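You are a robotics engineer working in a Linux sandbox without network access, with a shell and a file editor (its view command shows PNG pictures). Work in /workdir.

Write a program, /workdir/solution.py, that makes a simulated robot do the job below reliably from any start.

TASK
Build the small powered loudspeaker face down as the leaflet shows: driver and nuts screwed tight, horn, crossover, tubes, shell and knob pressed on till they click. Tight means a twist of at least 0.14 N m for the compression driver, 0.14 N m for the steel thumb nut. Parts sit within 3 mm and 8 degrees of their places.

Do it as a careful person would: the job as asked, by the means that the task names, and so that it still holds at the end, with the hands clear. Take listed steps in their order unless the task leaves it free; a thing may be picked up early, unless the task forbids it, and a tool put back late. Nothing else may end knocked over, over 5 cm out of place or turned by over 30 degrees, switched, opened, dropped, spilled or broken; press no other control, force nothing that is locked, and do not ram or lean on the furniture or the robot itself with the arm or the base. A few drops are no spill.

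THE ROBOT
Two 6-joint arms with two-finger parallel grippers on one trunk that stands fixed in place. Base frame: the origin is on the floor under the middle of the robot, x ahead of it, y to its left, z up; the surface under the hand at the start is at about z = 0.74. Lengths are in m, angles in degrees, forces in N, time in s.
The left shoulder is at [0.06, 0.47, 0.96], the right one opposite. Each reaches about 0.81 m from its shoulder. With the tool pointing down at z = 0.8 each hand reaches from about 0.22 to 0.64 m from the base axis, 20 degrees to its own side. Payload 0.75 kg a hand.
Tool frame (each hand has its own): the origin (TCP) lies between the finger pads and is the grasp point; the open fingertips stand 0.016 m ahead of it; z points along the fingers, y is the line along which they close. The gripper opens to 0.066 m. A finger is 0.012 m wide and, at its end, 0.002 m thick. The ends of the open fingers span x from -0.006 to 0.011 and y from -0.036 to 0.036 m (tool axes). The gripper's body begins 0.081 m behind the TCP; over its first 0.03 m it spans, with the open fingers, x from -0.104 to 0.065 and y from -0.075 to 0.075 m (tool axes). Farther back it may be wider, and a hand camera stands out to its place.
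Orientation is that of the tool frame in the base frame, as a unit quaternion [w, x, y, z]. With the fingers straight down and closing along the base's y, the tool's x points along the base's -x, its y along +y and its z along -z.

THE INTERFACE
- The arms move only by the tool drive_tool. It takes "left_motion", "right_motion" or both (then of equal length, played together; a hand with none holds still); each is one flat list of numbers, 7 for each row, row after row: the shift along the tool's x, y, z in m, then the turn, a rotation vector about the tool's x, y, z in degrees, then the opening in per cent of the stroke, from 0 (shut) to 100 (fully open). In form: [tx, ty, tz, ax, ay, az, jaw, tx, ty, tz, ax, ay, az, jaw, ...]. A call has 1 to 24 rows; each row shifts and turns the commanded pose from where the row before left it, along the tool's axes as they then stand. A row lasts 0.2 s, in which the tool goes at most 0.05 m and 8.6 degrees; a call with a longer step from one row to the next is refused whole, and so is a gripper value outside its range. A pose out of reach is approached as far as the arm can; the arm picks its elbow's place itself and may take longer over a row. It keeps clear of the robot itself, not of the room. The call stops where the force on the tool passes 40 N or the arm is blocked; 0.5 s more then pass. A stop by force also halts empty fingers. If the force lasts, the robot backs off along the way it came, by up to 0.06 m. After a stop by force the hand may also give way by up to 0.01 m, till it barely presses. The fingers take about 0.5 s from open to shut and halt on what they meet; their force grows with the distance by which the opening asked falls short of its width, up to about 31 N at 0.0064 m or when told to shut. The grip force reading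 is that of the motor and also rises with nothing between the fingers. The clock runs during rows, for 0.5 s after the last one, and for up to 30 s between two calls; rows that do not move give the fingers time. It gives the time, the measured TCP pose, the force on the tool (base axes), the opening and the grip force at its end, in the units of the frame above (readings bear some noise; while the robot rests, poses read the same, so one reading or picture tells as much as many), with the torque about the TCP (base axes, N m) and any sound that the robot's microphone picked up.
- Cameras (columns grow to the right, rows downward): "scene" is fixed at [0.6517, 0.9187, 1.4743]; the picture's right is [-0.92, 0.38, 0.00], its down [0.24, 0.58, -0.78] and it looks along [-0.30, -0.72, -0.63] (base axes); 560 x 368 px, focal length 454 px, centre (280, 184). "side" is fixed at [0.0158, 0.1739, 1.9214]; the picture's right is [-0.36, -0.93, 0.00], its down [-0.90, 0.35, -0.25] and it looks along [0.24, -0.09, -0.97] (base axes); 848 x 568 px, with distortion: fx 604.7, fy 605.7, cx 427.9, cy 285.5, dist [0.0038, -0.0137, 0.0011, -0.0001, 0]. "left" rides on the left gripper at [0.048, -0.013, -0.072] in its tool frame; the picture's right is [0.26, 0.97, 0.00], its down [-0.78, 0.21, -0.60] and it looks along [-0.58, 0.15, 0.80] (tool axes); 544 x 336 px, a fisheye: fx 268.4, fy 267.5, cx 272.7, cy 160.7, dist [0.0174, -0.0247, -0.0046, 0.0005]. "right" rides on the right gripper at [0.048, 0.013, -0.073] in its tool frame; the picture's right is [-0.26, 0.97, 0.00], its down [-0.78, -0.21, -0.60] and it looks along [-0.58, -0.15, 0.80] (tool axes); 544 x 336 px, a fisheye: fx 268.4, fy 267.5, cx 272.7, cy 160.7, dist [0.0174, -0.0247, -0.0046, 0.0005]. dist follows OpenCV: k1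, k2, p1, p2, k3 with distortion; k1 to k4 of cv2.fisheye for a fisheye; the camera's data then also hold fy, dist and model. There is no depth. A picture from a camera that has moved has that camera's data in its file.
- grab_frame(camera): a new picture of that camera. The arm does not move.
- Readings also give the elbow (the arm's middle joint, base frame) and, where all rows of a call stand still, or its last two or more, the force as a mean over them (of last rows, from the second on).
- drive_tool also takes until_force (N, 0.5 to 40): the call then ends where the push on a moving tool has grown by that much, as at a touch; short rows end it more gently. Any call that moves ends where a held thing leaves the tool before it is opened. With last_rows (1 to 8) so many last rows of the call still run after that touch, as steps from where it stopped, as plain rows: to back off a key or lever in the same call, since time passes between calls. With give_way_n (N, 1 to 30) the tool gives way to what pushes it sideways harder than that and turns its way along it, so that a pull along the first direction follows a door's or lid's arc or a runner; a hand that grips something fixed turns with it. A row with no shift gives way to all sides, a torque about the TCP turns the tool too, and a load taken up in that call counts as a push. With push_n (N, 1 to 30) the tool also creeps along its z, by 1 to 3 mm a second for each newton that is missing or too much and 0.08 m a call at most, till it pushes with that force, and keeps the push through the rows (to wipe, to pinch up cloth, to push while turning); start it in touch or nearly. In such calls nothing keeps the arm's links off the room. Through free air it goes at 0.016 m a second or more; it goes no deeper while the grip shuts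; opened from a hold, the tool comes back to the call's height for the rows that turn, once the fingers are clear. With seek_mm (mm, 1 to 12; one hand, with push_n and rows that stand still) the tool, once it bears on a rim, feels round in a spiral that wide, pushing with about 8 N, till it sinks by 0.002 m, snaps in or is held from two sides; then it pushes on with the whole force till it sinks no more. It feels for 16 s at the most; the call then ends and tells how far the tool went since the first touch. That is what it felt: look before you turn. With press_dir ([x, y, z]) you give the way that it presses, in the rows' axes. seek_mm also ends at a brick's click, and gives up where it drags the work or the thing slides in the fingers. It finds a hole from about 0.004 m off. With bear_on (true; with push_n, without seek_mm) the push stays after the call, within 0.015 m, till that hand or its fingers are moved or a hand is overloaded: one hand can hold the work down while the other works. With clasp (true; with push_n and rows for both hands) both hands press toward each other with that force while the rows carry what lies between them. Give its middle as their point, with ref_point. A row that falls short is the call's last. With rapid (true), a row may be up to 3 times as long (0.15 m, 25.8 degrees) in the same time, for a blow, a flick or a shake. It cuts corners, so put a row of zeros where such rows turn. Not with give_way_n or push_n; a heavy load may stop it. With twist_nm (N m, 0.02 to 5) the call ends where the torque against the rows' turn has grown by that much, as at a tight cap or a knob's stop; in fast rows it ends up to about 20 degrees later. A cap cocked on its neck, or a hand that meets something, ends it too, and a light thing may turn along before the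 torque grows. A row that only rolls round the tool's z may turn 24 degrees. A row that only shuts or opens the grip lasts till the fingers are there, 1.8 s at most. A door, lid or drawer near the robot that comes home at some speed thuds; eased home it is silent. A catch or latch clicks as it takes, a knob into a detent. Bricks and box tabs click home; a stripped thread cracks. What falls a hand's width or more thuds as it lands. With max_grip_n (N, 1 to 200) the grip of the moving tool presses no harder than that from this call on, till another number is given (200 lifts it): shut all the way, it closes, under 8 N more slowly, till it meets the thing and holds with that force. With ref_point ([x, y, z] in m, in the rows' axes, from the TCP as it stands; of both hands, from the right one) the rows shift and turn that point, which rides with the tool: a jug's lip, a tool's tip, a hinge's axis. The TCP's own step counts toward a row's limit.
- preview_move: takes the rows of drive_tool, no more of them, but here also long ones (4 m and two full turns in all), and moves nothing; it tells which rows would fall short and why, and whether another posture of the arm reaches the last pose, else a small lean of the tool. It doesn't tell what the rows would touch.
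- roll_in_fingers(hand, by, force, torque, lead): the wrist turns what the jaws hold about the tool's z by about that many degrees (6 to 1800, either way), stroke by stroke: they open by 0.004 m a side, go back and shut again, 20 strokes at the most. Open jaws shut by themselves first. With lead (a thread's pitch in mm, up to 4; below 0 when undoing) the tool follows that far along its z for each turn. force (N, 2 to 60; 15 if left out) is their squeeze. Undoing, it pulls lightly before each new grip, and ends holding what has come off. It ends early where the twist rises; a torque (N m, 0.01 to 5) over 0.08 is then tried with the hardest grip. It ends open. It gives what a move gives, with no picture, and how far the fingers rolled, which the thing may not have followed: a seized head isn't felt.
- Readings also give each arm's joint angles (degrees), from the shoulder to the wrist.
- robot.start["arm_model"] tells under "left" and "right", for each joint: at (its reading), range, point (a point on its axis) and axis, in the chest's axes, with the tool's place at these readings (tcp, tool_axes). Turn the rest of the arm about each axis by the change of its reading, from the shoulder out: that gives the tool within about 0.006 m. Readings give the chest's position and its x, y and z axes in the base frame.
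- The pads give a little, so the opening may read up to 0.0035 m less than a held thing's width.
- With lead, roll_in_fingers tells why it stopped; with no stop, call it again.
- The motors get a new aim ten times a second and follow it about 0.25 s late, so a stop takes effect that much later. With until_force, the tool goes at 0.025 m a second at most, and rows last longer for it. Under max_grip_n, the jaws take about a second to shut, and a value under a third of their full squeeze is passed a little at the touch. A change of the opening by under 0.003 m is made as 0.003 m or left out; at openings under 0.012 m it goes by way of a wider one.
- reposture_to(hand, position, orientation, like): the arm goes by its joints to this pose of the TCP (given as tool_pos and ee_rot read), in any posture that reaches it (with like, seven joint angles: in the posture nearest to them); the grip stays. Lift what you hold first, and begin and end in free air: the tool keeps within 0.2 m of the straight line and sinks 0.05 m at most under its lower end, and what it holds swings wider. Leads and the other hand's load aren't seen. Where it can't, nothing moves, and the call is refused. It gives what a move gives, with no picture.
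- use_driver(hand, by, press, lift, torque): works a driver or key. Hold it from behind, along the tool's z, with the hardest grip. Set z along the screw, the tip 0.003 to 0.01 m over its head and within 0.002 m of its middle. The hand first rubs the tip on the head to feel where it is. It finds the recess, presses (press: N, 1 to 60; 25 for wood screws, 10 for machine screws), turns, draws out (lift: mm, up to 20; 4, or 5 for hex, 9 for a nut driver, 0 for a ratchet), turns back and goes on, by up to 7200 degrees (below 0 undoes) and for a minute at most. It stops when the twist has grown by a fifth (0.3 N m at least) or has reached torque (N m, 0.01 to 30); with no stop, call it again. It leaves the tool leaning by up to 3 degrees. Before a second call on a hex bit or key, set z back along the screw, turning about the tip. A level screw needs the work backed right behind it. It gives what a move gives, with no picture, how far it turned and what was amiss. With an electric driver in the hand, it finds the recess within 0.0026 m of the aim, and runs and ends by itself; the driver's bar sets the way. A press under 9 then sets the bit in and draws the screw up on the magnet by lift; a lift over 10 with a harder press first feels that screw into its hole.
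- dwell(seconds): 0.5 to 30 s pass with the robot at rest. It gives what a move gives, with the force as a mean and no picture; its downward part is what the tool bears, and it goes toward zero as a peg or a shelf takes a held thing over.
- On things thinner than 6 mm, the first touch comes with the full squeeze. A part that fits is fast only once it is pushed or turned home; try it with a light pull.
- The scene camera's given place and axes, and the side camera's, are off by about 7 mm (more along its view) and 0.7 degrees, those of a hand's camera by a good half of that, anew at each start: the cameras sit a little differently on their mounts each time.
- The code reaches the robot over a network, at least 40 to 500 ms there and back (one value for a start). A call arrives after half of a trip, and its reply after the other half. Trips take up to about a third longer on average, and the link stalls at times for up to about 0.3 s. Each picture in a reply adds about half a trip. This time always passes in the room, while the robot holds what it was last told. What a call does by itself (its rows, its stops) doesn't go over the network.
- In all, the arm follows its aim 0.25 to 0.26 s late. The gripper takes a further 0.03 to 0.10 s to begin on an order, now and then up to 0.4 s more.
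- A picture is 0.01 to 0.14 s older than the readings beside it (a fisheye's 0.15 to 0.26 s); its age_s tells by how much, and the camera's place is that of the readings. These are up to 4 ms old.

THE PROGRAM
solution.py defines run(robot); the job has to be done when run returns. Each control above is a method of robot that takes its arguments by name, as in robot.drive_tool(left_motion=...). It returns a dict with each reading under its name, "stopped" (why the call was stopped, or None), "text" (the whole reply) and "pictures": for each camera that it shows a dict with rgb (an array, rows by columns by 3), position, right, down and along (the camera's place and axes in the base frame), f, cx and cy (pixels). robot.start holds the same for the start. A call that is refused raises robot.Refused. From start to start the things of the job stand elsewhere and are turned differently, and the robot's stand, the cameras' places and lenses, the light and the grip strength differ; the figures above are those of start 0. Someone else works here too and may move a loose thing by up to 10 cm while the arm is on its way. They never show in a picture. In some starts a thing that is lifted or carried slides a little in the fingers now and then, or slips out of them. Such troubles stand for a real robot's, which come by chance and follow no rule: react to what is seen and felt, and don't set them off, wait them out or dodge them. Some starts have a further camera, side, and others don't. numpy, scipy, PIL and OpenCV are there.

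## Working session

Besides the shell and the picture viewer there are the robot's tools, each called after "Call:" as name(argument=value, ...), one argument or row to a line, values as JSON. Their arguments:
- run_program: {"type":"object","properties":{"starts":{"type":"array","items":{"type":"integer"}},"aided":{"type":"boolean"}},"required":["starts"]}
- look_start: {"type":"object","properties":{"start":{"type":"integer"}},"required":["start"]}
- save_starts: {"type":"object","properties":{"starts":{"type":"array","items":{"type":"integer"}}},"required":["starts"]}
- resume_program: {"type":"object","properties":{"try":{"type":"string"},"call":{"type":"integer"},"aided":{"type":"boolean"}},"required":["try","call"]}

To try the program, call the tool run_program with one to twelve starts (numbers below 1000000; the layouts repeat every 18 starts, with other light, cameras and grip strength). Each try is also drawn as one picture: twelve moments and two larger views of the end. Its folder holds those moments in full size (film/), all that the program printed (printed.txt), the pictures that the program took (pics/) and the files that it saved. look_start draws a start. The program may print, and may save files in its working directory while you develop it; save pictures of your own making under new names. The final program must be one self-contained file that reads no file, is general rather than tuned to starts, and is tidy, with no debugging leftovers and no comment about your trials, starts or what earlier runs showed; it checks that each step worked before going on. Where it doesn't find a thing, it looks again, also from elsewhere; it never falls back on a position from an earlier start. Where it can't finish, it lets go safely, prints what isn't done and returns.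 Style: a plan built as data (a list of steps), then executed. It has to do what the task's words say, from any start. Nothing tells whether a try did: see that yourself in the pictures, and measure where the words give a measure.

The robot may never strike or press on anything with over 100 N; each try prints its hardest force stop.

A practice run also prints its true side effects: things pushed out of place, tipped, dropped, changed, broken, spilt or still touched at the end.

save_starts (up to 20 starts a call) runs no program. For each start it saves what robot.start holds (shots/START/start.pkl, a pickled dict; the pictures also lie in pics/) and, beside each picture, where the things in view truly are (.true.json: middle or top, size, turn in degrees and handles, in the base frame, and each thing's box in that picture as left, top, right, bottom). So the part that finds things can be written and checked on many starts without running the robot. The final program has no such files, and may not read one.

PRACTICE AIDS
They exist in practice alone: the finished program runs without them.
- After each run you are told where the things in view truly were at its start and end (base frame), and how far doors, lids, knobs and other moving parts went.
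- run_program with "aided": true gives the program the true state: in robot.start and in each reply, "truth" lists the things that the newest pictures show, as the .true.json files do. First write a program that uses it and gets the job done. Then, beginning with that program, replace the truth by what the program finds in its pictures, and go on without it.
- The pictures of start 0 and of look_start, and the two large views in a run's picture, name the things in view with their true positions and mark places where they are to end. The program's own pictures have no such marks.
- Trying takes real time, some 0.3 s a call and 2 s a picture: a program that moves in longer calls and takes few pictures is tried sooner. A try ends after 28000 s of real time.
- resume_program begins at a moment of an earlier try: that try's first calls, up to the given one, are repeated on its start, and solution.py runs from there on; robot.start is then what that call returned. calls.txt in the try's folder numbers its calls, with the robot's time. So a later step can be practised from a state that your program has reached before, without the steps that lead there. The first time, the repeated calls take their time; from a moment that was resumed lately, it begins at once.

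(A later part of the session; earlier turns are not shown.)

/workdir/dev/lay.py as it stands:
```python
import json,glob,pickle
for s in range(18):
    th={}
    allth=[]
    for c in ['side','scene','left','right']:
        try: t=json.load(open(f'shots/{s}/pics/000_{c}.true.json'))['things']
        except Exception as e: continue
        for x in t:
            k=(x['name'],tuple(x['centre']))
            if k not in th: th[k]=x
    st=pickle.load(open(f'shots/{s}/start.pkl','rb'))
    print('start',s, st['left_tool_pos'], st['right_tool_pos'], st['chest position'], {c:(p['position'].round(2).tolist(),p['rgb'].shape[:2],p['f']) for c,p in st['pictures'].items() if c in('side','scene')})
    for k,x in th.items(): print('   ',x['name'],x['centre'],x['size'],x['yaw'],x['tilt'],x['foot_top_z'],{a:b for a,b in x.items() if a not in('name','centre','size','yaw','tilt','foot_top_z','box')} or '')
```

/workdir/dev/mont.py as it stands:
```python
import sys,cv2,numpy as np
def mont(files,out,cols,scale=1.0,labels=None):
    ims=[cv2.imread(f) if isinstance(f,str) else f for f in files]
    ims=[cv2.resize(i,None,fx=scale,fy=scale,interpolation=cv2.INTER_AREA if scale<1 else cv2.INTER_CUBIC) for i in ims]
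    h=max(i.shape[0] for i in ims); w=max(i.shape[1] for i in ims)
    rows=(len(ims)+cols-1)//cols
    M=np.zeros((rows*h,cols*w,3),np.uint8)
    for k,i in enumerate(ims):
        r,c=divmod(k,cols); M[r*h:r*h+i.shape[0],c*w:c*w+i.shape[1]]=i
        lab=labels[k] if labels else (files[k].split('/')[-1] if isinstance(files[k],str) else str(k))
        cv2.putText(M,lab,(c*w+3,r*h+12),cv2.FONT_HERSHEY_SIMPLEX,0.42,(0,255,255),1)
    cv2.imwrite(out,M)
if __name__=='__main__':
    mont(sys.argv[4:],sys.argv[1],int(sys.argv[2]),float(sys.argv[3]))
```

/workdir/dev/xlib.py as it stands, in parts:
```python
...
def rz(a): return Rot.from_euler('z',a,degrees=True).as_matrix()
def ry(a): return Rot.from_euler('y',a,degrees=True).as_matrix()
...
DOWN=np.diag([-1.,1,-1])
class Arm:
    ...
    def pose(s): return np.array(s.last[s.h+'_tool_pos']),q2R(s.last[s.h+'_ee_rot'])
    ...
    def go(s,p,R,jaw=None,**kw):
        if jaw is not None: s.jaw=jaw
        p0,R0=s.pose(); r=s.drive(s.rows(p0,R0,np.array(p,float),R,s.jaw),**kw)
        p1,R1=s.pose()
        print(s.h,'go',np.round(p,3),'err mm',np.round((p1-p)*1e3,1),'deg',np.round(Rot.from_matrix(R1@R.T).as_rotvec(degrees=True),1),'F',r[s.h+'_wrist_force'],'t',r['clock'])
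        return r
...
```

Call:
run_program(
  starts=[1],
  aided=true,
)

```text
start 1: the program ran to its end; ended at 12 s after 13 calls; force stops 0; side effects: none; picture: runs/003_start1/film.png
truly, at the start (base frame, m): speaker baffle middle [0.44, 0.03, 0.759], turned -90.0 degrees; woofer middle [0.509, -0.199, 0.768], turned -97.0 degrees; amplifier plate middle [0.556, -0.378, 0.756], turned -14.0 degrees; tweeter horn middle [0.366, -0.191, 0.762], turned -158.0 degrees; compression driver middle [0.297, -0.333, 0.754], turned -109.0 degrees; crossover board middle [0.283, -0.468, 0.75], turned -180.0 degrees; red port tube middle [0.26, -0.208, 0.753], turned -155.0 degrees; red port tube middle [0.231, -0.045, 0.753], turned 16.0 degrees; rear shell middle [0.439, 0.389, 0.795], turned 110.0 degrees; steel thumb nut middle [0.279, 0.116, 0.751], turned 172.0 degrees; steel thumb nut middle [0.274, -0.134, 0.751], turned -17.0 degrees; steel thumb nut middle [0.303, -0.08, 0.751], turned 109.0 degrees; steel thumb nut middle [0.369, -0.297, 0.751], turned -109.0 degrees; yellow volume knob middle [0.215, -0.399, 0.748], turned 170.0 degrees; leaflet middle [0.716, 0.031, 0.873], turned -93.0 degrees
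truly, at the end (base frame, m): speaker baffle middle [0.44, 0.03, 0.759], turned -90.0 degrees; woofer middle [0.509, -0.199, 0.768], turned -97.0 degrees; amplifier plate middle [0.556, -0.378, 0.756], turned -14.0 degrees; tweeter horn middle [0.366, -0.191, 0.762], turned -158.0 degrees; compression driver middle [0.297, -0.333, 0.754], turned -109.0 degrees; crossover board middle [0.283, -0.468, 0.75], turned -180.0 degrees; red port tube middle [0.26, -0.208, 0.753], turned -155.0 degrees; red port tube middle [0.231, -0.045, 0.753], turned 16.0 degrees; rear shell middle [0.439, 0.389, 0.795], turned 110.0 degrees; steel thumb nut middle [0.279, 0.116, 0.751], turned 172.0 degrees; steel thumb nut middle [0.274, -0.134, 0.751], turned -17.0 degrees; steel thumb nut middle [0.303, -0.08, 0.751], turned 109.0 degrees; steel thumb nut middle [0.369, -0.297, 0.751], turned -109.0 degrees; yellow volume knob middle [0.215, -0.399, 0.748], turned 170.0 degrees; leaflet middle [0.716, 0.031, 0.873], turned -93.0 degrees
/workdir/runs/003_start1 ['stopped', 'text', 'clock', 'left_tool_pos', 'left_ee_rot', 'left_wrist_force', 'left_moment', 'left_grip_width', 'left_finger_force', 'left_joint angles', 'left_elbow', 'right_tool_pos', 'right_ee_rot', 'right_wrist_force', 'right_moment', 'right_grip_width', 'right_finger_force', 'right_joint angles', 'right_elbow', 'chest position', 'chest axes', 'truth', 'pictures', 'arm_model'] ['Refused', 'start']
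right go [ 0.3  -0.4   1.05] err mm [ 0.1  1.6 -1.3] deg [ 0.3 -0.1 -0.5] F [0.6, 0.2, 0.7] t 1.7
clock: 1.7
left_tool_pos: [0.3494, 0.0445, 1.0062]
left_ee_rot: [-0.009, 0.002, 1.0, 0.009]
left_wrist_force: [0.5, 1.1, -0.4]
left_moment: [0.01, 0.01, -0.03]
left_grip_width: 0.066
left_finger_force: 0.2
left_joint angles: [55.7, 35.2, 0.0, 48.0, 0.3, 98.2, 55.4]
left_elbow: [0.185, 0.287, 1.171]
right_tool_pos: [0.3001, -0.3984, 1.0487]
right_ee_rot: [0.001, 0.004, 1.0, 0.003]
right_wrist_force: [0.6, 0.2, 0.7]
right_moment: [-0.02, 0.0, -0.05]
right_grip_width: 0.066
right_finger_force: 0.0
right_joint angles: [16.3, -20.6, 0.0, 113.1, 0.4, 87.3, 16.6]
right_elbow: [0.0119, -0.484, 1.2621]
right joints allow a turn about the tool's z of: [160.0, -190.0]
chest position: [0.0003, 0.0, 0.9601]
chest axes: [[1.0, 0.0, 0.0], [0.0, 1.0, 0.0], [0.0, 0.0, 1.0]]
['stopped', 'text', 'clock', 'left_tool_pos', 'left_ee_rot', 'left_wrist_force', 'left_moment', 'left_grip_width', 'left_finger_force', 'left_joint angles', 'left_elbow', 'right_tool_pos', 'right_ee_rot', 'right_wrist_force', 'right_moment', 'right_grip_width', 'right_finger_force', 'right_joint angles', 'right_elbow', "right joints allow a turn about the tool's z of", 'chest position', 'chest axes', 'truth', 'pictures'] []
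left go [0.6  0.17 1.  ] err mm [-2.7  2.7 -4. ] deg [-0.1  0.9  0.4] F [-3.1, 2.9, -2.4] t 3.9
left go [0.57 0.17 0.92] err mm [ 4.2 -0.7 -8.1] deg [ 0.   0.4 -0.2] F [4.2, -2.4, -1.1] t 5.7
left go [0.6  0.03 1.  ] err mm [-15.2  84.7 -41.9] deg [-0.6 -0.4  0. ] F [-1.8, 1.6, 0.2] t 7.8
left go [0.57 0.03 0.92] err mm [14.8 81.7 37.9] deg [-0.5 -0.8 -0.2] F [-0.3, 0.2, 0.3] t 9.2
left go [ 0.6 -0.1  1. ] err mm [-15.5 211.4 -44.1] deg [-0.5 -0.7 -0.2] F [0.5, 0.5, 1.0] t 10.5
left go [ 0.57 -0.1   0.92] err mm [ 13.  208.8  34.7] deg [-0.5 -0.7 -0.2] F [0.0, -0.1, 1.2] t 11.9
taken
['stopped', 'text', 'taken', 'truth', 'pictures']
```

```bash
cd /workdir; ls runs/003_start1 runs/003_start1/pics; cat runs/003_start1/calls.txt | cut -c1-200| head -5; python3 dev/mont.py view/a.png 2 1.6 runs/003_start1/pics/00[1-4]*left.png
```

```text
runs/003_start1:
calls.txt
film
film.png
pics
printed.txt
solution.py

runs/003_start1/pics:
000_left.json
000_left.png
000_right.json
000_right.png
000_scene.json
000_scene.png
000_side.json
000_side.png
003_left.json
003_left.png
006_left.json
006_left.png
008_left.json
008_left.png
010_left.json
010_left.png
012_left.json
012_left.png
015_left.json
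015_left.png
1 1.7 s drive_tool
2 3.9 s drive_tool
3 4.1 s grab_frame
4 5.7 s drive_tool
5 5.9 s grab_frame
```

View /workdir/view/a.png

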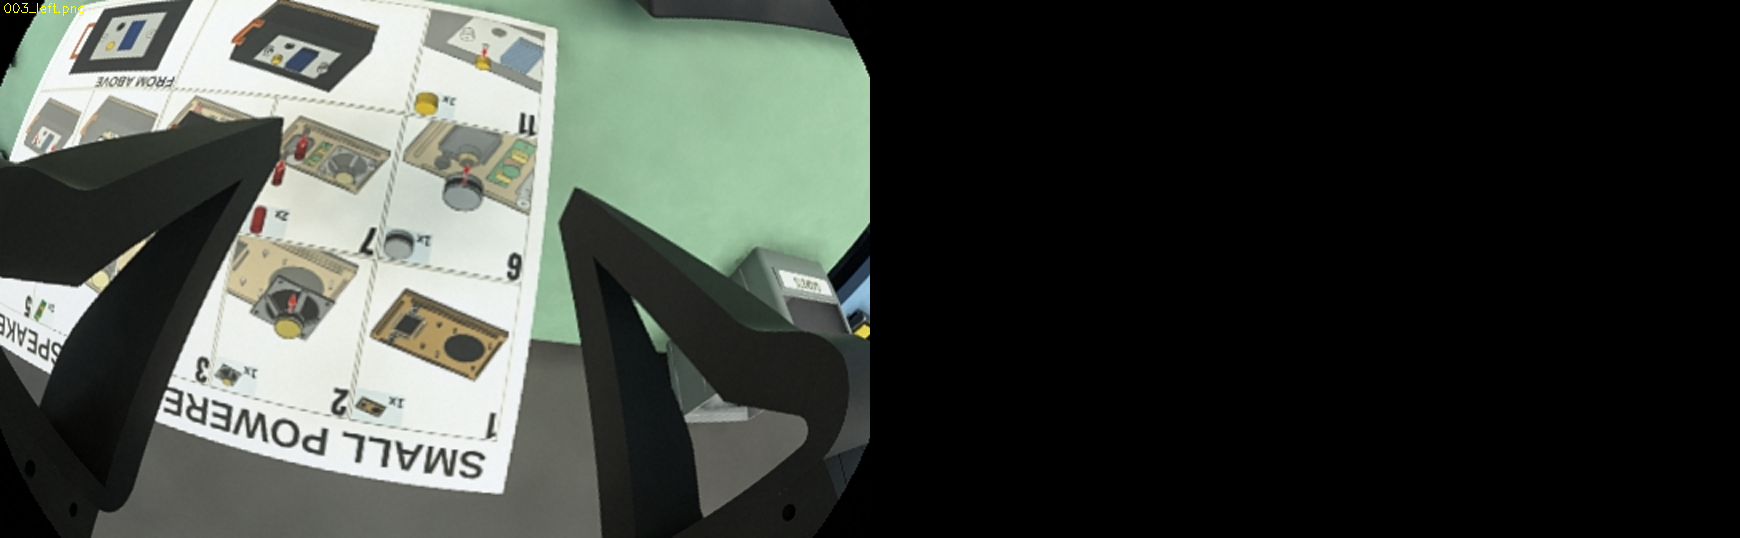

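```bash
cd /workdir; cat >> dev/xlib.py <<'E'
def cam_local(h):
    sg=1 if h=='left' else -1
    right=np.array([0.26*sg,0.97,0]); along=np.array([-0.58,0.15*sg,0.80])
    along/=np.linalg.norm(along); right-=along*(right@along); right/=np.linalg.norm(right)
    return np.array([0.048,-0.013*sg,-0.072]),np.c_[right,np.cross(along,right),along]
def wrist_dist(h,p,R):
    sh=np.array([0.06,0.47 if h=='left' else -0.47,0.96])
    return np.linalg.norm(np.array(p)-0.2*R[:,2]-sh)
E
cat > solution.py <<'E'
import sys,os
sys.path.insert(0,'/workdir/dev')
from xlib import *
def run(robot):
    L=Arm(robot,'left'); R=Arm(robot,'right')
    R.go([0.3,-0.4,1.05],DOWN)
    # leaflet: bottom edge x~0.62,z .74 ; top x~0.78,z 1.0
    for A,ys in ((L,(0.17,0.10,0.03)),(R,(-0.12,-0.05))):
      sg=1 if A is L else -1
      for y in ys:
        for x,z in ((0.735,0.94),(0.69,0.86),(0.645,0.79)):
          tgt=np.array([x,y,z])
          Rt=rz(-25*sg)@ry(-35)@DOWN
          c,Rc=cam_local(A.h)
          d=Rt@(Rc@np.array([0,-0.25,1.0])); d/=np.linalg.norm(d)
          p=tgt-0.145*d-Rt@c
          print(wrist_dist(A.h,p,Rt))
          A.go(p+[-0.03,0,0.02],Rt) if x>0.7 else None
          A.go(p,Rt,until_force=15) if 0 else A.go(p,Rt)
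          robot.grab_frame(camera=A.h)
      A.go([0.45,0.3*sg,1.05],DOWN)
E
```

```text
(no output)
```

Call:
run_program(
  starts=[1],
)

```text
start 1: the program ran to its end; ended at 43 s after 38 calls; force stops 0; side effects: none; picture: runs/004_start1/film.png
truly, at the start (base frame, m): speaker baffle middle [0.44, 0.03, 0.759], turned -90.0 degrees; woofer middle [0.509, -0.199, 0.768], turned -97.0 degrees; amplifier plate middle [0.556, -0.378, 0.756], turned -14.0 degrees; tweeter horn middle [0.366, -0.191, 0.762], turned -158.0 degrees; compression driver middle [0.297, -0.333, 0.754], turned -109.0 degrees; crossover board middle [0.283, -0.468, 0.75], turned -180.0 degrees; red port tube middle [0.26, -0.208, 0.753], turned -155.0 degrees; red port tube middle [0.231, -0.045, 0.753], turned 16.0 degrees; rear shell middle [0.439, 0.389, 0.795], turned 110.0 degrees; steel thumb nut middle [0.279, 0.116, 0.751], turned 172.0 degrees; steel thumb nut middle [0.274, -0.134, 0.751], turned -17.0 degrees; steel thumb nut middle [0.303, -0.08, 0.751], turned 109.0 degrees; steel thumb nut middle [0.369, -0.297, 0.751], turned -109.0 degrees; yellow volume knob middle [0.215, -0.399, 0.748], turned 170.0 degrees; leaflet middle [0.716, 0.031, 0.873], turned -93.0 degrees
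truly, at the end (base frame, m): speaker baffle middle [0.44, 0.03, 0.759], turned -90.0 degrees; woofer middle [0.509, -0.199, 0.768], turned -97.0 degrees; amplifier plate middle [0.556, -0.378, 0.756], turned -14.0 degrees; tweeter horn middle [0.366, -0.191, 0.762], turned -158.0 degrees; compression driver middle [0.297, -0.333, 0.754], turned -109.0 degrees; crossover board middle [0.283, -0.468, 0.75], turned -180.0 degrees; red port tube middle [0.26, -0.208, 0.753], turned -155.0 degrees; red port tube middle [0.231, -0.045, 0.753], turned 16.0 degrees; rear shell middle [0.439, 0.389, 0.795], turned 110.0 degrees; steel thumb nut middle [0.279, 0.116, 0.751], turned 172.0 degrees; steel thumb nut middle [0.274, -0.134, 0.751], turned -17.0 degrees; steel thumb nut middle [0.303, -0.08, 0.751], turned 109.0 degrees; steel thumb nut middle [0.369, -0.297, 0.751], turned -109.0 degrees; yellow volume knob middle [0.215, -0.399, 0.748], turned 170.0 degrees; leaflet middle [0.716, 0.031, 0.873], turned -93.0 degrees
truly, parts that move: bench power supply volts knob turns from 0 (shut) to 270 (open) degrees: 0 at the start, 0 to 0 on the way, 0 at the end
[0.668 0.186 1.007] err mm [-2.9  1.7 -2.5] deg [-0.4  0.9  0.3] F [-4.4, 2.7, -2.2] t 4.4
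left go [0.698 0.186 0.987] err mm [-15.3  -4.3   6.2] deg [-0.2  0.5 -0.4] F [-2.4, 0.7, -0.3] t 5.4
0.5535996490642597
left go [0.653 0.186 0.907] err mm [ 6.3  5.  -8. ] deg [0.1 0.6 0.5] F [5.0, -1.0, -0.8] t 7.2
0.5038948500726205
left go [0.608 0.186 0.837] err mm [-0.7  0.2 -0.4] deg [ 0.3 -0.1 -0.2] F [3.8, -2.0, -2.1] t 9.0
0.643746925942956
left go [0.668 0.116 1.007] err mm [-10.2  12.7 -12.8] deg [-0.2 -0.6  0.3] F [-2.7, 1.3, -0.4] t 11.3
left go [0.698 0.116 0.987] err mm [-40.   12.5  10. ] deg [-0.4 -0.8  0.4] F [-2.2, 2.9, 0.1] t 12.3
0.5867575246140737
left go [0.653 0.116 0.907] err mm [ 0.2  0.8 -5.9] deg [ 0.3  0.1 -0.2] F [4.5, -2.7, -0.5] t 14.3
0.540112804122317
left go [0.608 0.116 0.837] err mm [-0.8 -1.3 -6.4] deg [ 0.4  0.7 -0.1] F [4.0, -2.2, -1.9] t 15.9
0.6797219474963049
left go [0.668 0.046 1.007] err mm [-27.2  29.8 -62.6] deg [-0.2 -0.5  0.4] F [-0.2, 1.1, -0.3] t 18.2
left go [0.698 0.046 0.987] err mm [-57.2  29.6 -42.4] deg [-0.2 -0.5  0.3] F [-0.1, 0.8, -0.2] t 19.3
0.6260161451100115
left go [0.653 0.046 0.907] err mm [-11.5  27.1  39. ] deg [-0.5 -1.   0.2] F [0.2, -0.1, 0.6] t 20.7
0.5825235295024881
left go [0.608 0.046 0.837] err mm [ 0.2 -3.5  2.9] deg [-0.3 -0.3 -0.5] F [0.1, -0.9, 0.9] t 22.6
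left go [0.45 0.3  1.05] err mm [-2.7 -0.1 -8.8] deg [ 0.   0.3 -0.1] F [1.4, -1.2, 0.4] t 25.8
0.6345129842342204
right go [ 0.668 -0.136  1.007] err mm [-14.1 -12.9   2.3] deg [-0.5  1.8 -1.2] F [-1.2, -0.5, 1.6] t 29.3
right go [ 0.698 -0.136  0.987] err mm [-44.3 -12.3  17.5] deg [-0.7  2.1 -1.2] F [-1.4, -1.6, 0.0] t 30.2
0.5766116675823042
right go [ 0.653 -0.136  0.907] err mm [ 3.5  0.2 -6.9] deg [-0.3 -0.   0.6] F [4.3, 1.4, -0.2] t 32.0
0.5290732120204942
right go [ 0.608 -0.136  0.837] err mm [-3.1  2.  -6.9] deg [-0.3  0.5  0.1] F [3.4, 2.3, -1.6] t 33.6
0.6688935254649874
right go [ 0.668 -0.066  1.007] err mm [-21.3 -26.5 -44.9] deg [ 0.4 -0.4 -0.5] F [-1.9, -2.0, 0.7] t 35.7
right go [ 0.698 -0.066  0.987] err mm [-50.9 -25.9 -21.5] deg [ 0.6 -0.9 -0.5] F [-1.3, -0.4, 0.4] t 36.7
0.61424167592179
right go [ 0.653 -0.066  0.907] err mm [ -5.9 -20.3  46.8] deg [ 0.5 -0.8  0.1] F [-1.3, -0.1, -1.0] t 38.0
0.5698511076806348
right go [ 0.608 -0.066  0.837] err mm [-2.3 -1.  -4. ] deg [-0.1  0.2  0.2] F [2.8, 0.4, -0.4] t 40.1
right go [ 0.45 -0.3   1.05] err mm [-3.1  1.2 -3.2] deg [0.  0.2 0.3] F [1.3, 0.4, -0.3] t 43.1
```

```bash
cd /workdir; python3 - <<'E'
import sys,glob,cv2; sys.path.insert(0,'dev')
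from mont import mont
fs=sorted(f for f in glob.glob('runs/004_start1/pics/*.png') if '000_' not in f)
print(fs)
sel=[0,1,2,3,4,5,9,10,11]
mont([cv2.imread(fs[i])[::-1,::-1][60:,60:480] for i in sel],'view/a.png',3,1.55,[fs[i][-14:] for i in sel])
E
```

```text
['runs/004_start1/pics/005_left.png', 'runs/004_start1/pics/007_left.png', 'runs/004_start1/pics/009_left.png', 'runs/004_start1/pics/013_left.png', 'runs/004_start1/pics/015_left.png', 'runs/004_start1/pics/017_left.png', 'runs/004_start1/pics/021_left.png', 'runs/004_start1/pics/023_left.png', 'runs/004_start1/pics/025_left.png', 'runs/004_start1/pics/030_right.png', 'runs/004_start1/pics/033_right.png', 'runs/004_start1/pics/035_right.png', 'runs/004_start1/pics/038_right.png', 'runs/004_start1/pics/041_right.png', 'runs/004_start1/pics/043_right.png']
```

View /workdir/view/a.png

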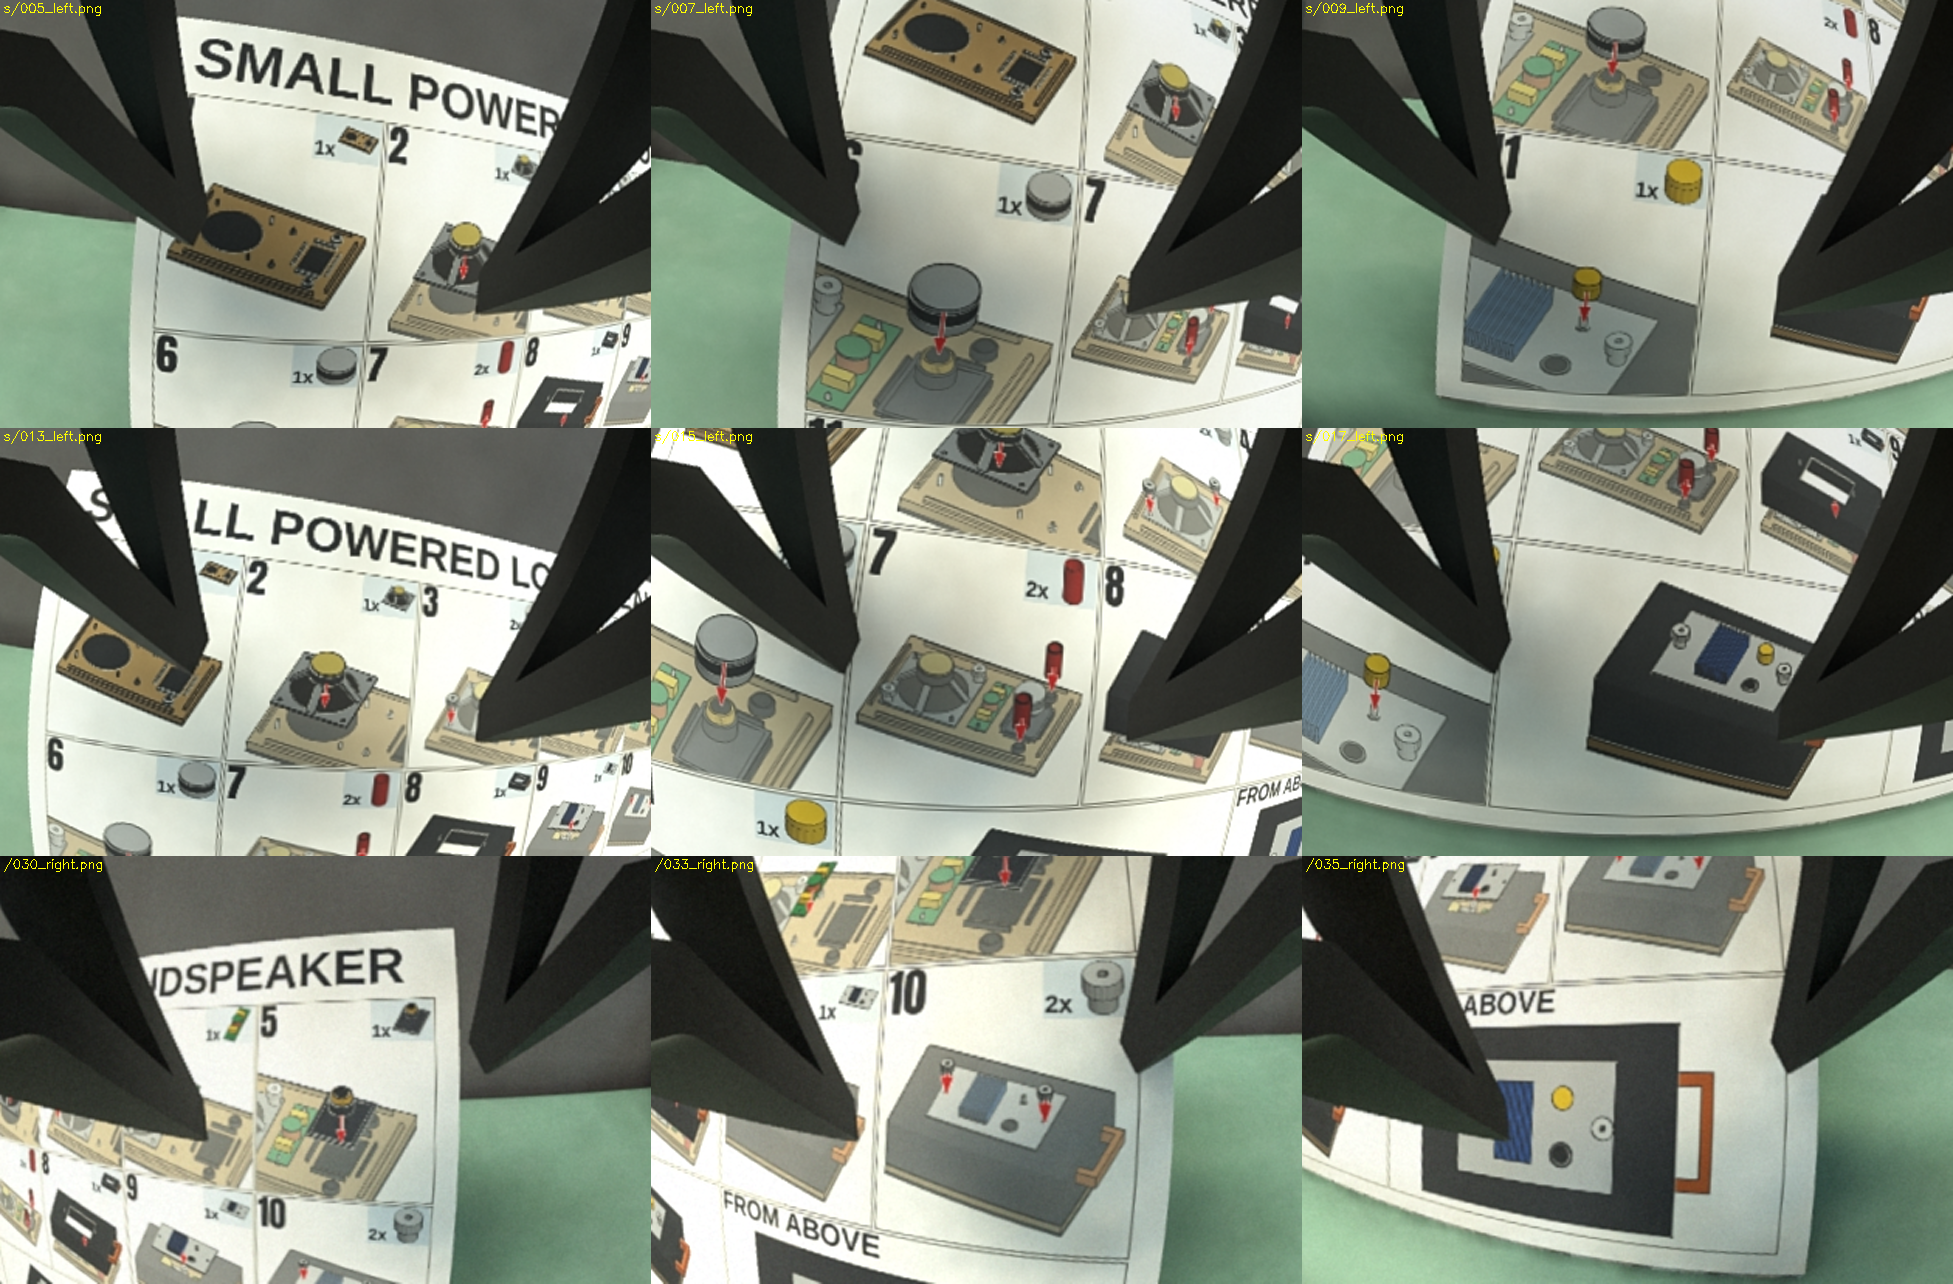

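```bash
cd /workdir
cat >> dev/xlib.py <<'E'
def look(A,tgt,yaw,pitch,dist,v=-0.25,u=0,safe=None):
    Rt=rz(yaw)@ry(pitch)@DOWN
    c,Rc=cam_local(A.h)
    d=Rt@(Rc@np.array([u,v,1.0])); d/=np.linalg.norm(d)
    p=np.array(tgt)-dist*d-Rt@c
    if wrist_dist(A.h,p,Rt)>0.603: print('far',tgt,yaw,pitch,wrist_dist(A.h,p,Rt)); return
    if safe:
        p0,R0=A.pose(); 
        if np.linalg.norm((p-p0)[:2])>0.05:
            A.go([p0[0],p0[1],max(safe,p0[2])],R0); A.go([p[0],p[1],max(safe,p[2])],Rt)
    A.go(p,Rt)
    return A.r.grab_frame(camera=A.h)
E
cat > solution.py <<'E'
import sys,os
sys.path.insert(0,'/workdir/dev')
from xlib import *
def run(robot):
    L=Arm(robot,'left'); R=Arm(robot,'right')
    R.go([0.3,-0.4,1.0],DOWN)
    for tgt,yaw,pitch,d in [((.44,.03,.75),-10,10,.34),((.44,.03,.75),-80,10,.34),((.44,.11,.75),-10,10,.2),((.44,.11,.75),-80,10,.2),((.44,.02,.75),-10,5,.17),((.44,.02,.75),-80,0,.17),((.44,-.06,.75),-80,0,.17),((.44,-.06,.75),-40,-15,.17),((.37,.14,.75),-40,-25,.17),((.37,-.08,.75),-40,-25,.17)]:
        look(L,tgt,yaw,pitch,d,v=-0.1 if d>.3 else -0.25)
    for tgt,yaw,pitch,d in [((.279,.116,.75),-40,-25,.13),((.279,.116,.75),-40,10,.14),((.231,-.045,.75),-40,-25,.13),((.231,-.045,.75),-90,-25,.13)]:
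        look(L,tgt,yaw,pitch,d,v=-0.1,safe=.86)
    for tgt,yaw,pitch,d in [((.439,.389,.85),0,15,.3),((.439,.389,.85),-90,15,.3),((.439,.389,.85),60,15,.3),((.439,.389,.85),20,0,.17),((.39,.53,.8),-70,-20,.25)]:
        look(L,tgt,yaw,pitch,d,v=-0.2,safe=.95)
    L.go([.3,.4,1.0],DOWN)
    for tgt in [(.509,-.199,.765),(.556,-.378,.755),(.366,-.191,.76),(.297,-.333,.754),(.283,-.468,.75),(.215,-.399,.748)]:
        for yaw,pitch in ((10,15),(70,-25)):
            look(R,tgt,yaw,pitch,.19 if tgt[0]>.5 else .15,v=-0.2,safe=.87)
E
```

```text
(no output)
```

Call:
run_program(
  starts=[1],
  aided=true,
)

```text
start 1: the program ran to its end; ended at 124 s after 86 calls; force stops 0; side effects: none; picture: runs/005_start1/film.png
truly, at the start (base frame, m): speaker baffle middle [0.44, 0.03, 0.759], turned -90.0 degrees; woofer middle [0.509, -0.199, 0.768], turned -97.0 degrees; amplifier plate middle [0.556, -0.378, 0.756], turned -14.0 degrees; tweeter horn middle [0.366, -0.191, 0.762], turned -158.0 degrees; compression driver middle [0.297, -0.333, 0.754], turned -109.0 degrees; crossover board middle [0.283, -0.468, 0.75], turned -180.0 degrees; red port tube middle [0.26, -0.208, 0.753], turned -155.0 degrees; red port tube middle [0.231, -0.045, 0.753], turned 16.0 degrees; rear shell middle [0.439, 0.389, 0.795], turned 110.0 degrees; steel thumb nut middle [0.279, 0.116, 0.751], turned 172.0 degrees; steel thumb nut middle [0.274, -0.134, 0.751], turned -17.0 degrees; steel thumb nut middle [0.303, -0.08, 0.751], turned 109.0 degrees; steel thumb nut middle [0.369, -0.297, 0.751], turned -109.0 degrees; yellow volume knob middle [0.215, -0.399, 0.748], turned 170.0 degrees; leaflet middle [0.716, 0.031, 0.873], turned -93.0 degrees
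truly, at the end (base frame, m): speaker baffle middle [0.44, 0.03, 0.759], turned -90.0 degrees; woofer middle [0.509, -0.199, 0.768], turned -97.0 degrees; amplifier plate middle [0.556, -0.378, 0.756], turned -14.0 degrees; tweeter horn middle [0.366, -0.191, 0.762], turned -158.0 degrees; compression driver middle [0.297, -0.333, 0.754], turned -109.0 degrees; crossover board middle [0.283, -0.468, 0.75], turned -180.0 degrees; red port tube middle [0.26, -0.208, 0.753], turned -155.0 degrees; red port tube middle [0.231, -0.045, 0.753], turned 16.0 degrees; rear shell middle [0.439, 0.389, 0.795], turned 110.0 degrees; steel thumb nut middle [0.279, 0.116, 0.751], turned 172.0 degrees; steel thumb nut middle [0.274, -0.134, 0.751], turned -17.0 degrees; steel thumb nut middle [0.303, -0.08, 0.751], turned 109.0 degrees; steel thumb nut middle [0.369, -0.297, 0.751], turned -109.0 degrees; yellow volume knob middle [0.215, -0.399, 0.748], turned 170.0 degrees
truly, parts that move: bench power supply volts knob turns from 0 (shut) to 270 (open) degrees: 0 at the start, 0 to 0 on the way, 0 at the end; power button slides from 0 (shut) to 2 (open) mm: -0 at the start, -0 to -0 on the way, -0 at the end; bench power supply amps knob turns from 0 (shut) to 270 (open) degrees: 0 at the start, 0 to 0 on the way, 0 at the end
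 -0.2, -1.0] t 74.3
right go [ 0.478 -0.263  0.87 ] err mm [-1.1  5.   3.7] deg [ 0.6 -0.4 -0.3] F [2.5, 1.0, -0.8] t 77.2
right go [ 0.478 -0.263  0.842] err mm [ 1.2  0.1 10.4] deg [ 0.6 -1.3  0.4] F [-0.2, 1.0, 1.3] t 78.2
right go [ 0.479 -0.263  0.87 ] err mm [ -6.3  -1.8 -16.1] deg [-0.4  1.7  0.2] F [0.0, -0.6, -0.5] t 79.6
right go [ 0.55  -0.372  0.87 ] err mm [ 2.1  2.  13.2] deg [ 0.8 -0.9  0.2] F [-4.1, -0.9, -0.1] t 82.7
right go [ 0.55  -0.372  0.859] err mm [ 3.8 -0.   3.6] deg [ 0.1 -0.7 -0.4] F [-0.6, 0.5, 1.0] t 83.6
right go [ 0.554 -0.372  0.87 ] err mm [-3.5 -0.7 -8.1] deg [-0.3  1.1  0. ] F [-2.9, -0.2, -0.3] t 85.0
right go [ 0.525 -0.442  0.87 ] err mm [ 1.8 -0.8 -2.7] deg [-0.   0.1 -0.4] F [3.3, -1.2, -0.7] t 88.0
right go [ 0.525 -0.442  0.832] err mm [ 0.9  0.8 12.3] deg [ 0.2 -1.3  0.5] F [1.6, -0.1, 1.1] t 89.0
right go [ 0.526 -0.441  0.87 ] err mm [ -5.5   1.1 -15.9] deg [0.5 1.8 0.1] F [-0.2, 0.4, -1.0] t 90.3
right go [ 0.368 -0.188  0.87 ] err mm [ 6.5 -4.6  2.4] deg [-1.3 -1.7  0. ] F [-1.5, -1.1, -0.2] t 93.3
right go [ 0.368 -0.188  0.825] err mm [4.8 3.3 4.4] deg [-0.  -0.5 -1. ] F [0.4, 0.0, 0.3] t 94.5
right go [ 0.35  -0.228  0.811] err mm [-4.5  1.8 -6.6] deg [0.1 0.9 1. ] F [1.6, 1.1, -1.0] t 97.9
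right go [ 0.345 -0.226  0.87 ] err mm [-3.5 -4.  -3.3] deg [-0.1  0.4 -0.1] F [-0.1, -0.3, -1.4] t 99.4
right go [ 0.299 -0.33   0.87 ] err mm [1.2 1.8 6.6] deg [ 0.7 -0.6  0.2] F [-1.8, -1.3, -0.2] t 102.4
right go [ 0.299 -0.33   0.819] err mm [4.8 2.4 4.5] deg [ 0.2 -0.8 -0.5] F [0.8, 0.9, 1.3] t 103.6
right go [ 0.281 -0.37   0.805] err mm [ 1.4  1.  -1.7] deg [-0.4  0.   0.1] F [-1.1, 0.5, 1.7] t 107.0
right go [ 0.282 -0.369  0.87 ] err mm [-6.3 -1.5 -6.7] deg [0.5 1.5 0.1] F [0.1, 0.3, -1.2] t 108.5
right go [ 0.285 -0.465  0.87 ] err mm [-0.2  1.3  3.8] deg [ 0.  -0.9  0.3] F [-1.5, 0.3, -0.7] t 111.5
right go [ 0.285 -0.465  0.815] err mm [6.2 0.9 5.1] deg [ 0.1 -0.5 -0.2] F [0.1, -1.1, 1.2] t 112.7
right go [ 0.267 -0.505  0.801] err mm [-4.3  0.2 -2.9] deg [-0.   0.4 -0.5] F [-1.5, 1.1, -0.1] t 116.1
right go [ 0.262 -0.504  0.87 ] err mm [-2.5  2.1 -4.5] deg [0.5 0.5 0. ] F [-1.5, 1.0, -0.9] t 117.7
right go [ 0.217 -0.396  0.87 ] err mm [ 1.  -7.3  0.7] deg [-0.7 -0.3  0.3] F [-2.2, 0.1, -0.6] t 120.6
right go [ 0.217 -0.396  0.813] err mm [5.4 2.2 4.4] deg [-0.2 -0.5 -0.5] F [0.2, -0.2, 0.4] t 121.8
right go [ 0.199 -0.436  0.799] err mm [14.1 29.8  9.9] deg [-18.7  22.1 -39.5] F [1.7, 0.7, -1.3] t 123.8
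```

```bash
cd /workdir; ls runs/005_start1/pics/*.png | xargs -n1 basename | tr '\n' ' '; grep -v go runs/005_start1/printed.txt
```

```text
000_left.png 000_right.png 000_scene.png 000_side.png 003_left.png 006_left.png 009_left.png 011_left.png 014_left.png 016_left.png 019_left.png 021_left.png 026_left.png 028_left.png 033_left.png 035_left.png 040_left.png 043_left.png 048_left.png 050_left.png 055_left.png 061_right.png 066_right.png 071_right.png 076_right.png 081_right.png 084_right.png 089_right.png 091_right.png 096_right.png 098_right.png 103_right.png 105_right.png far (0.44, 0.03, 0.75) -10 10 0.6091801369814757
far (0.44, -0.06, 0.75) -80 0 0.6408743068937209
```

```bash
cd /workdir; P=runs/005_start1/pics; python3 dev/mont.py view/a.png 2 1.75 $P/003_left.png $P/006_left.png $P/011_left.png $P/016_left.png $P/019_left.png $P/021_left.png
```

```text
(no output)
```

View /workdir/view/a.png

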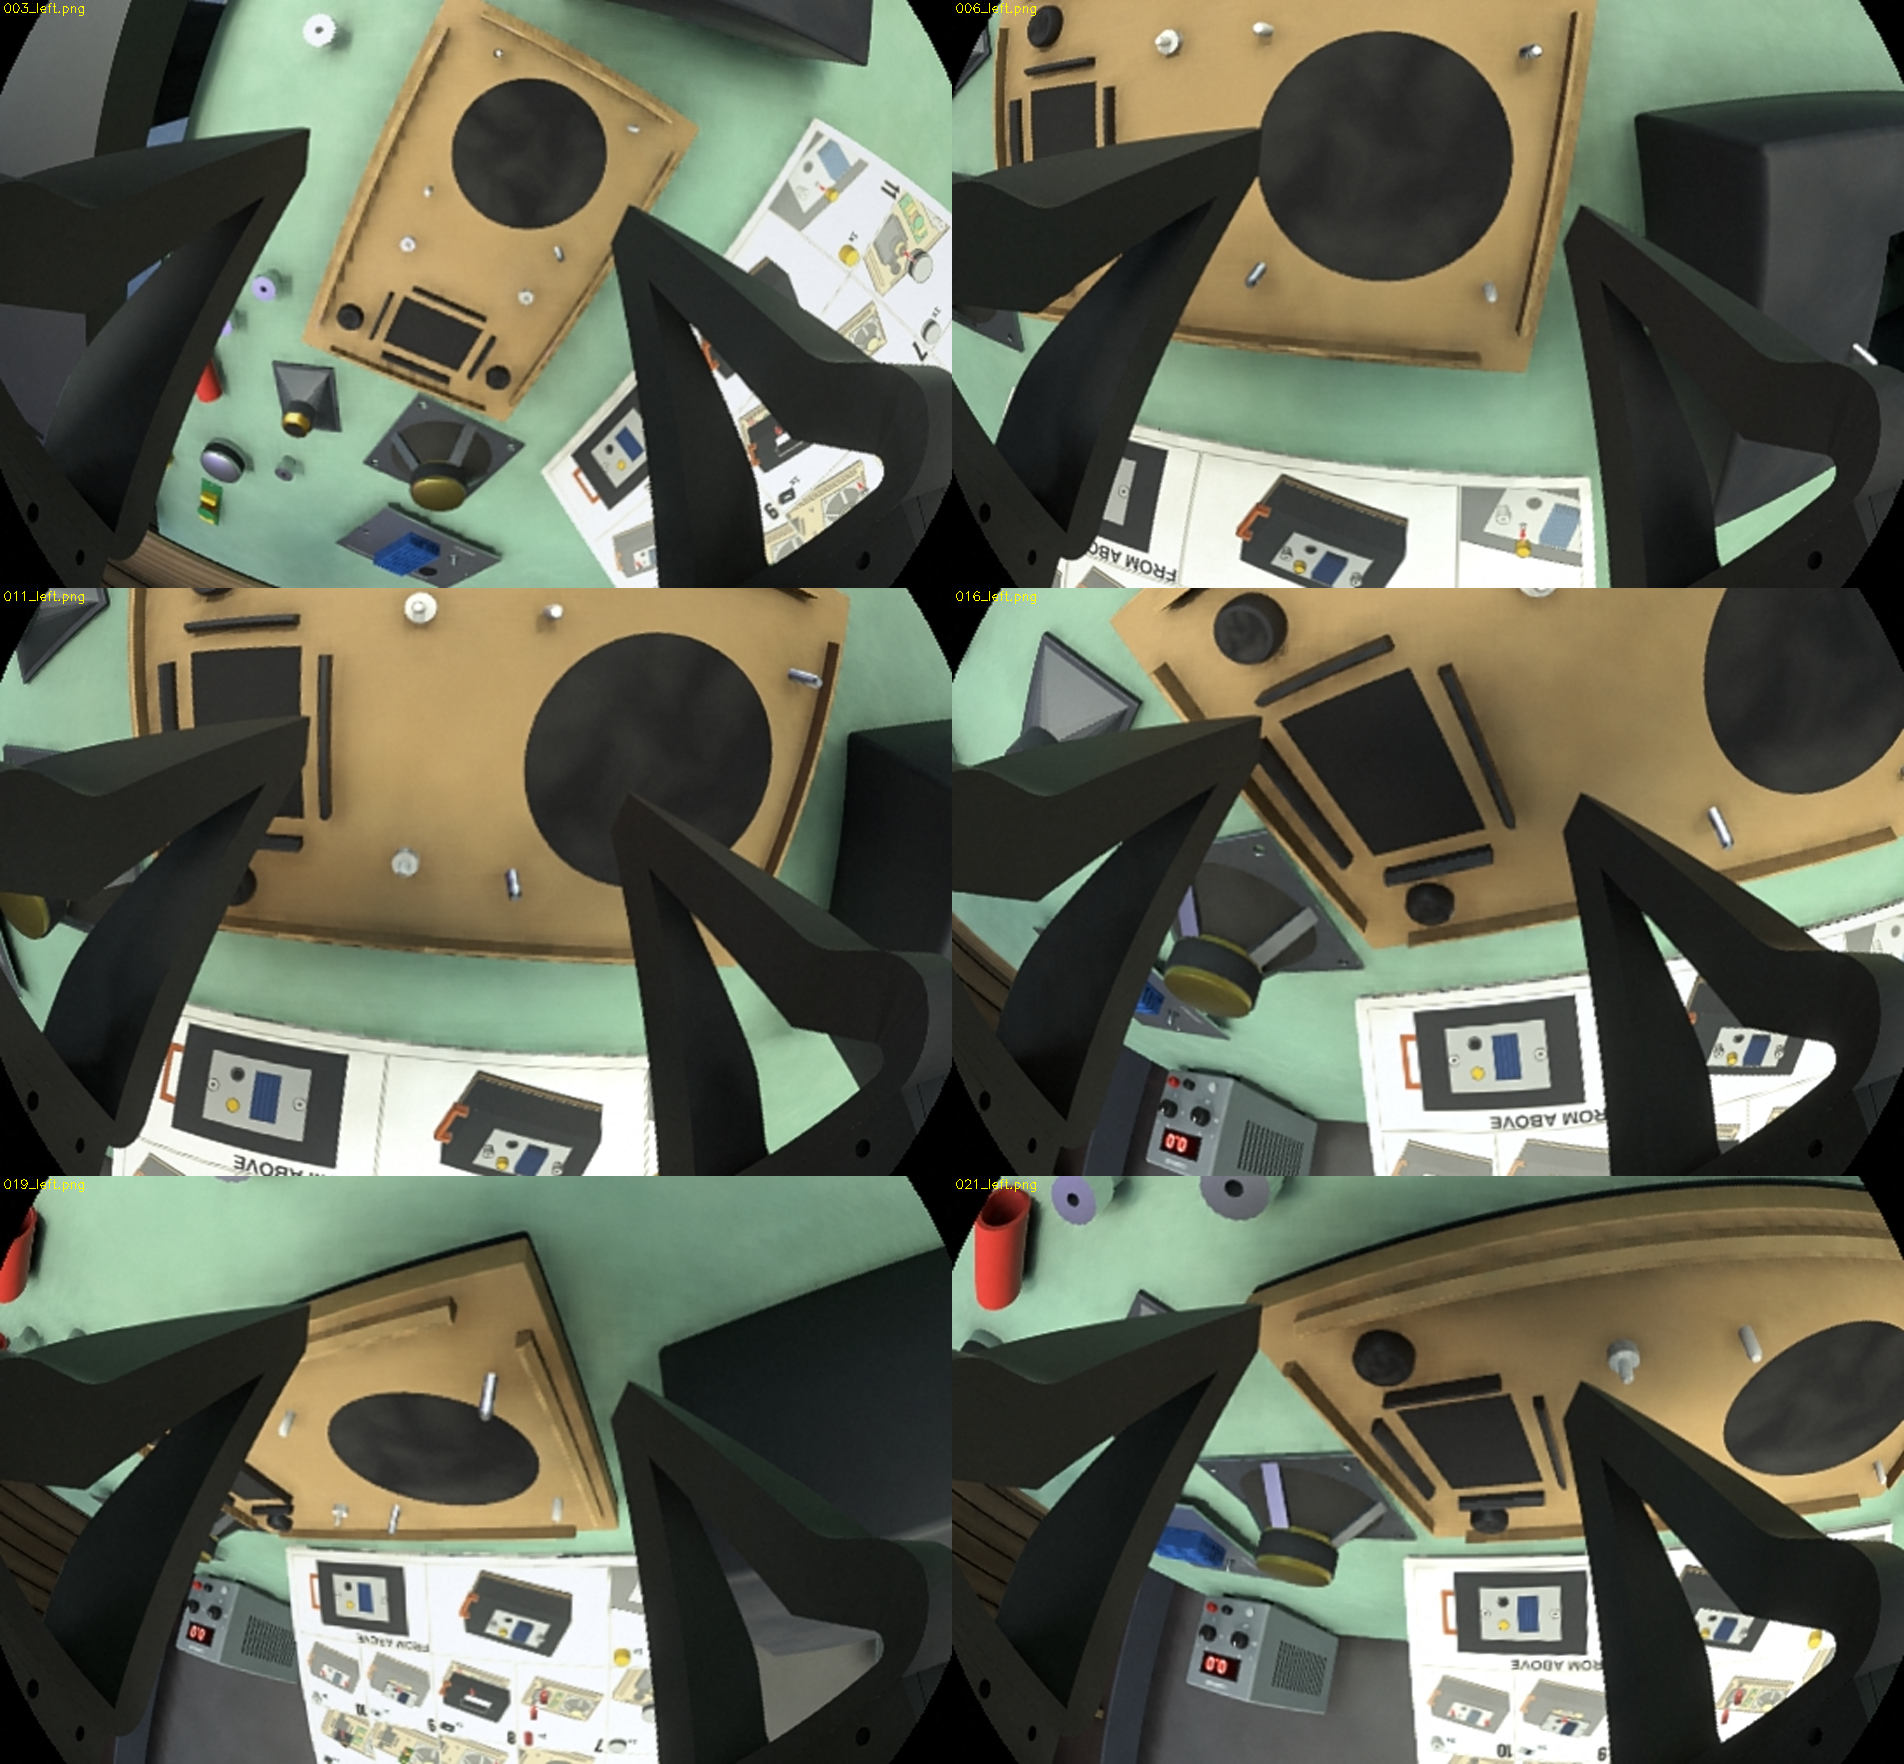

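```bash
cd /workdir; python3 - <<'E'
import sys,glob,cv2; sys.path.insert(0,'dev')
from mont import mont
P='runs/005_start1/pics/'
fs=['026_left','033_left','061_right','066_right','071_right','076_right','081_right','084_right','089_right','091_right','096_right','098_right','103_right','028_left','035_left','105_right']
mont([cv2.imread(P+f+'.png')[0:200,150:400] for f in fs],'view/a.png',4,1.9,fs)
fs=['040_left','043_left','048_left','050_left','055_left']
mont([cv2.imread(P+f+'.png')[0:260] for f in fs],'view/b.png',3,1.15,fs)
E
```

```text
(no output)
```

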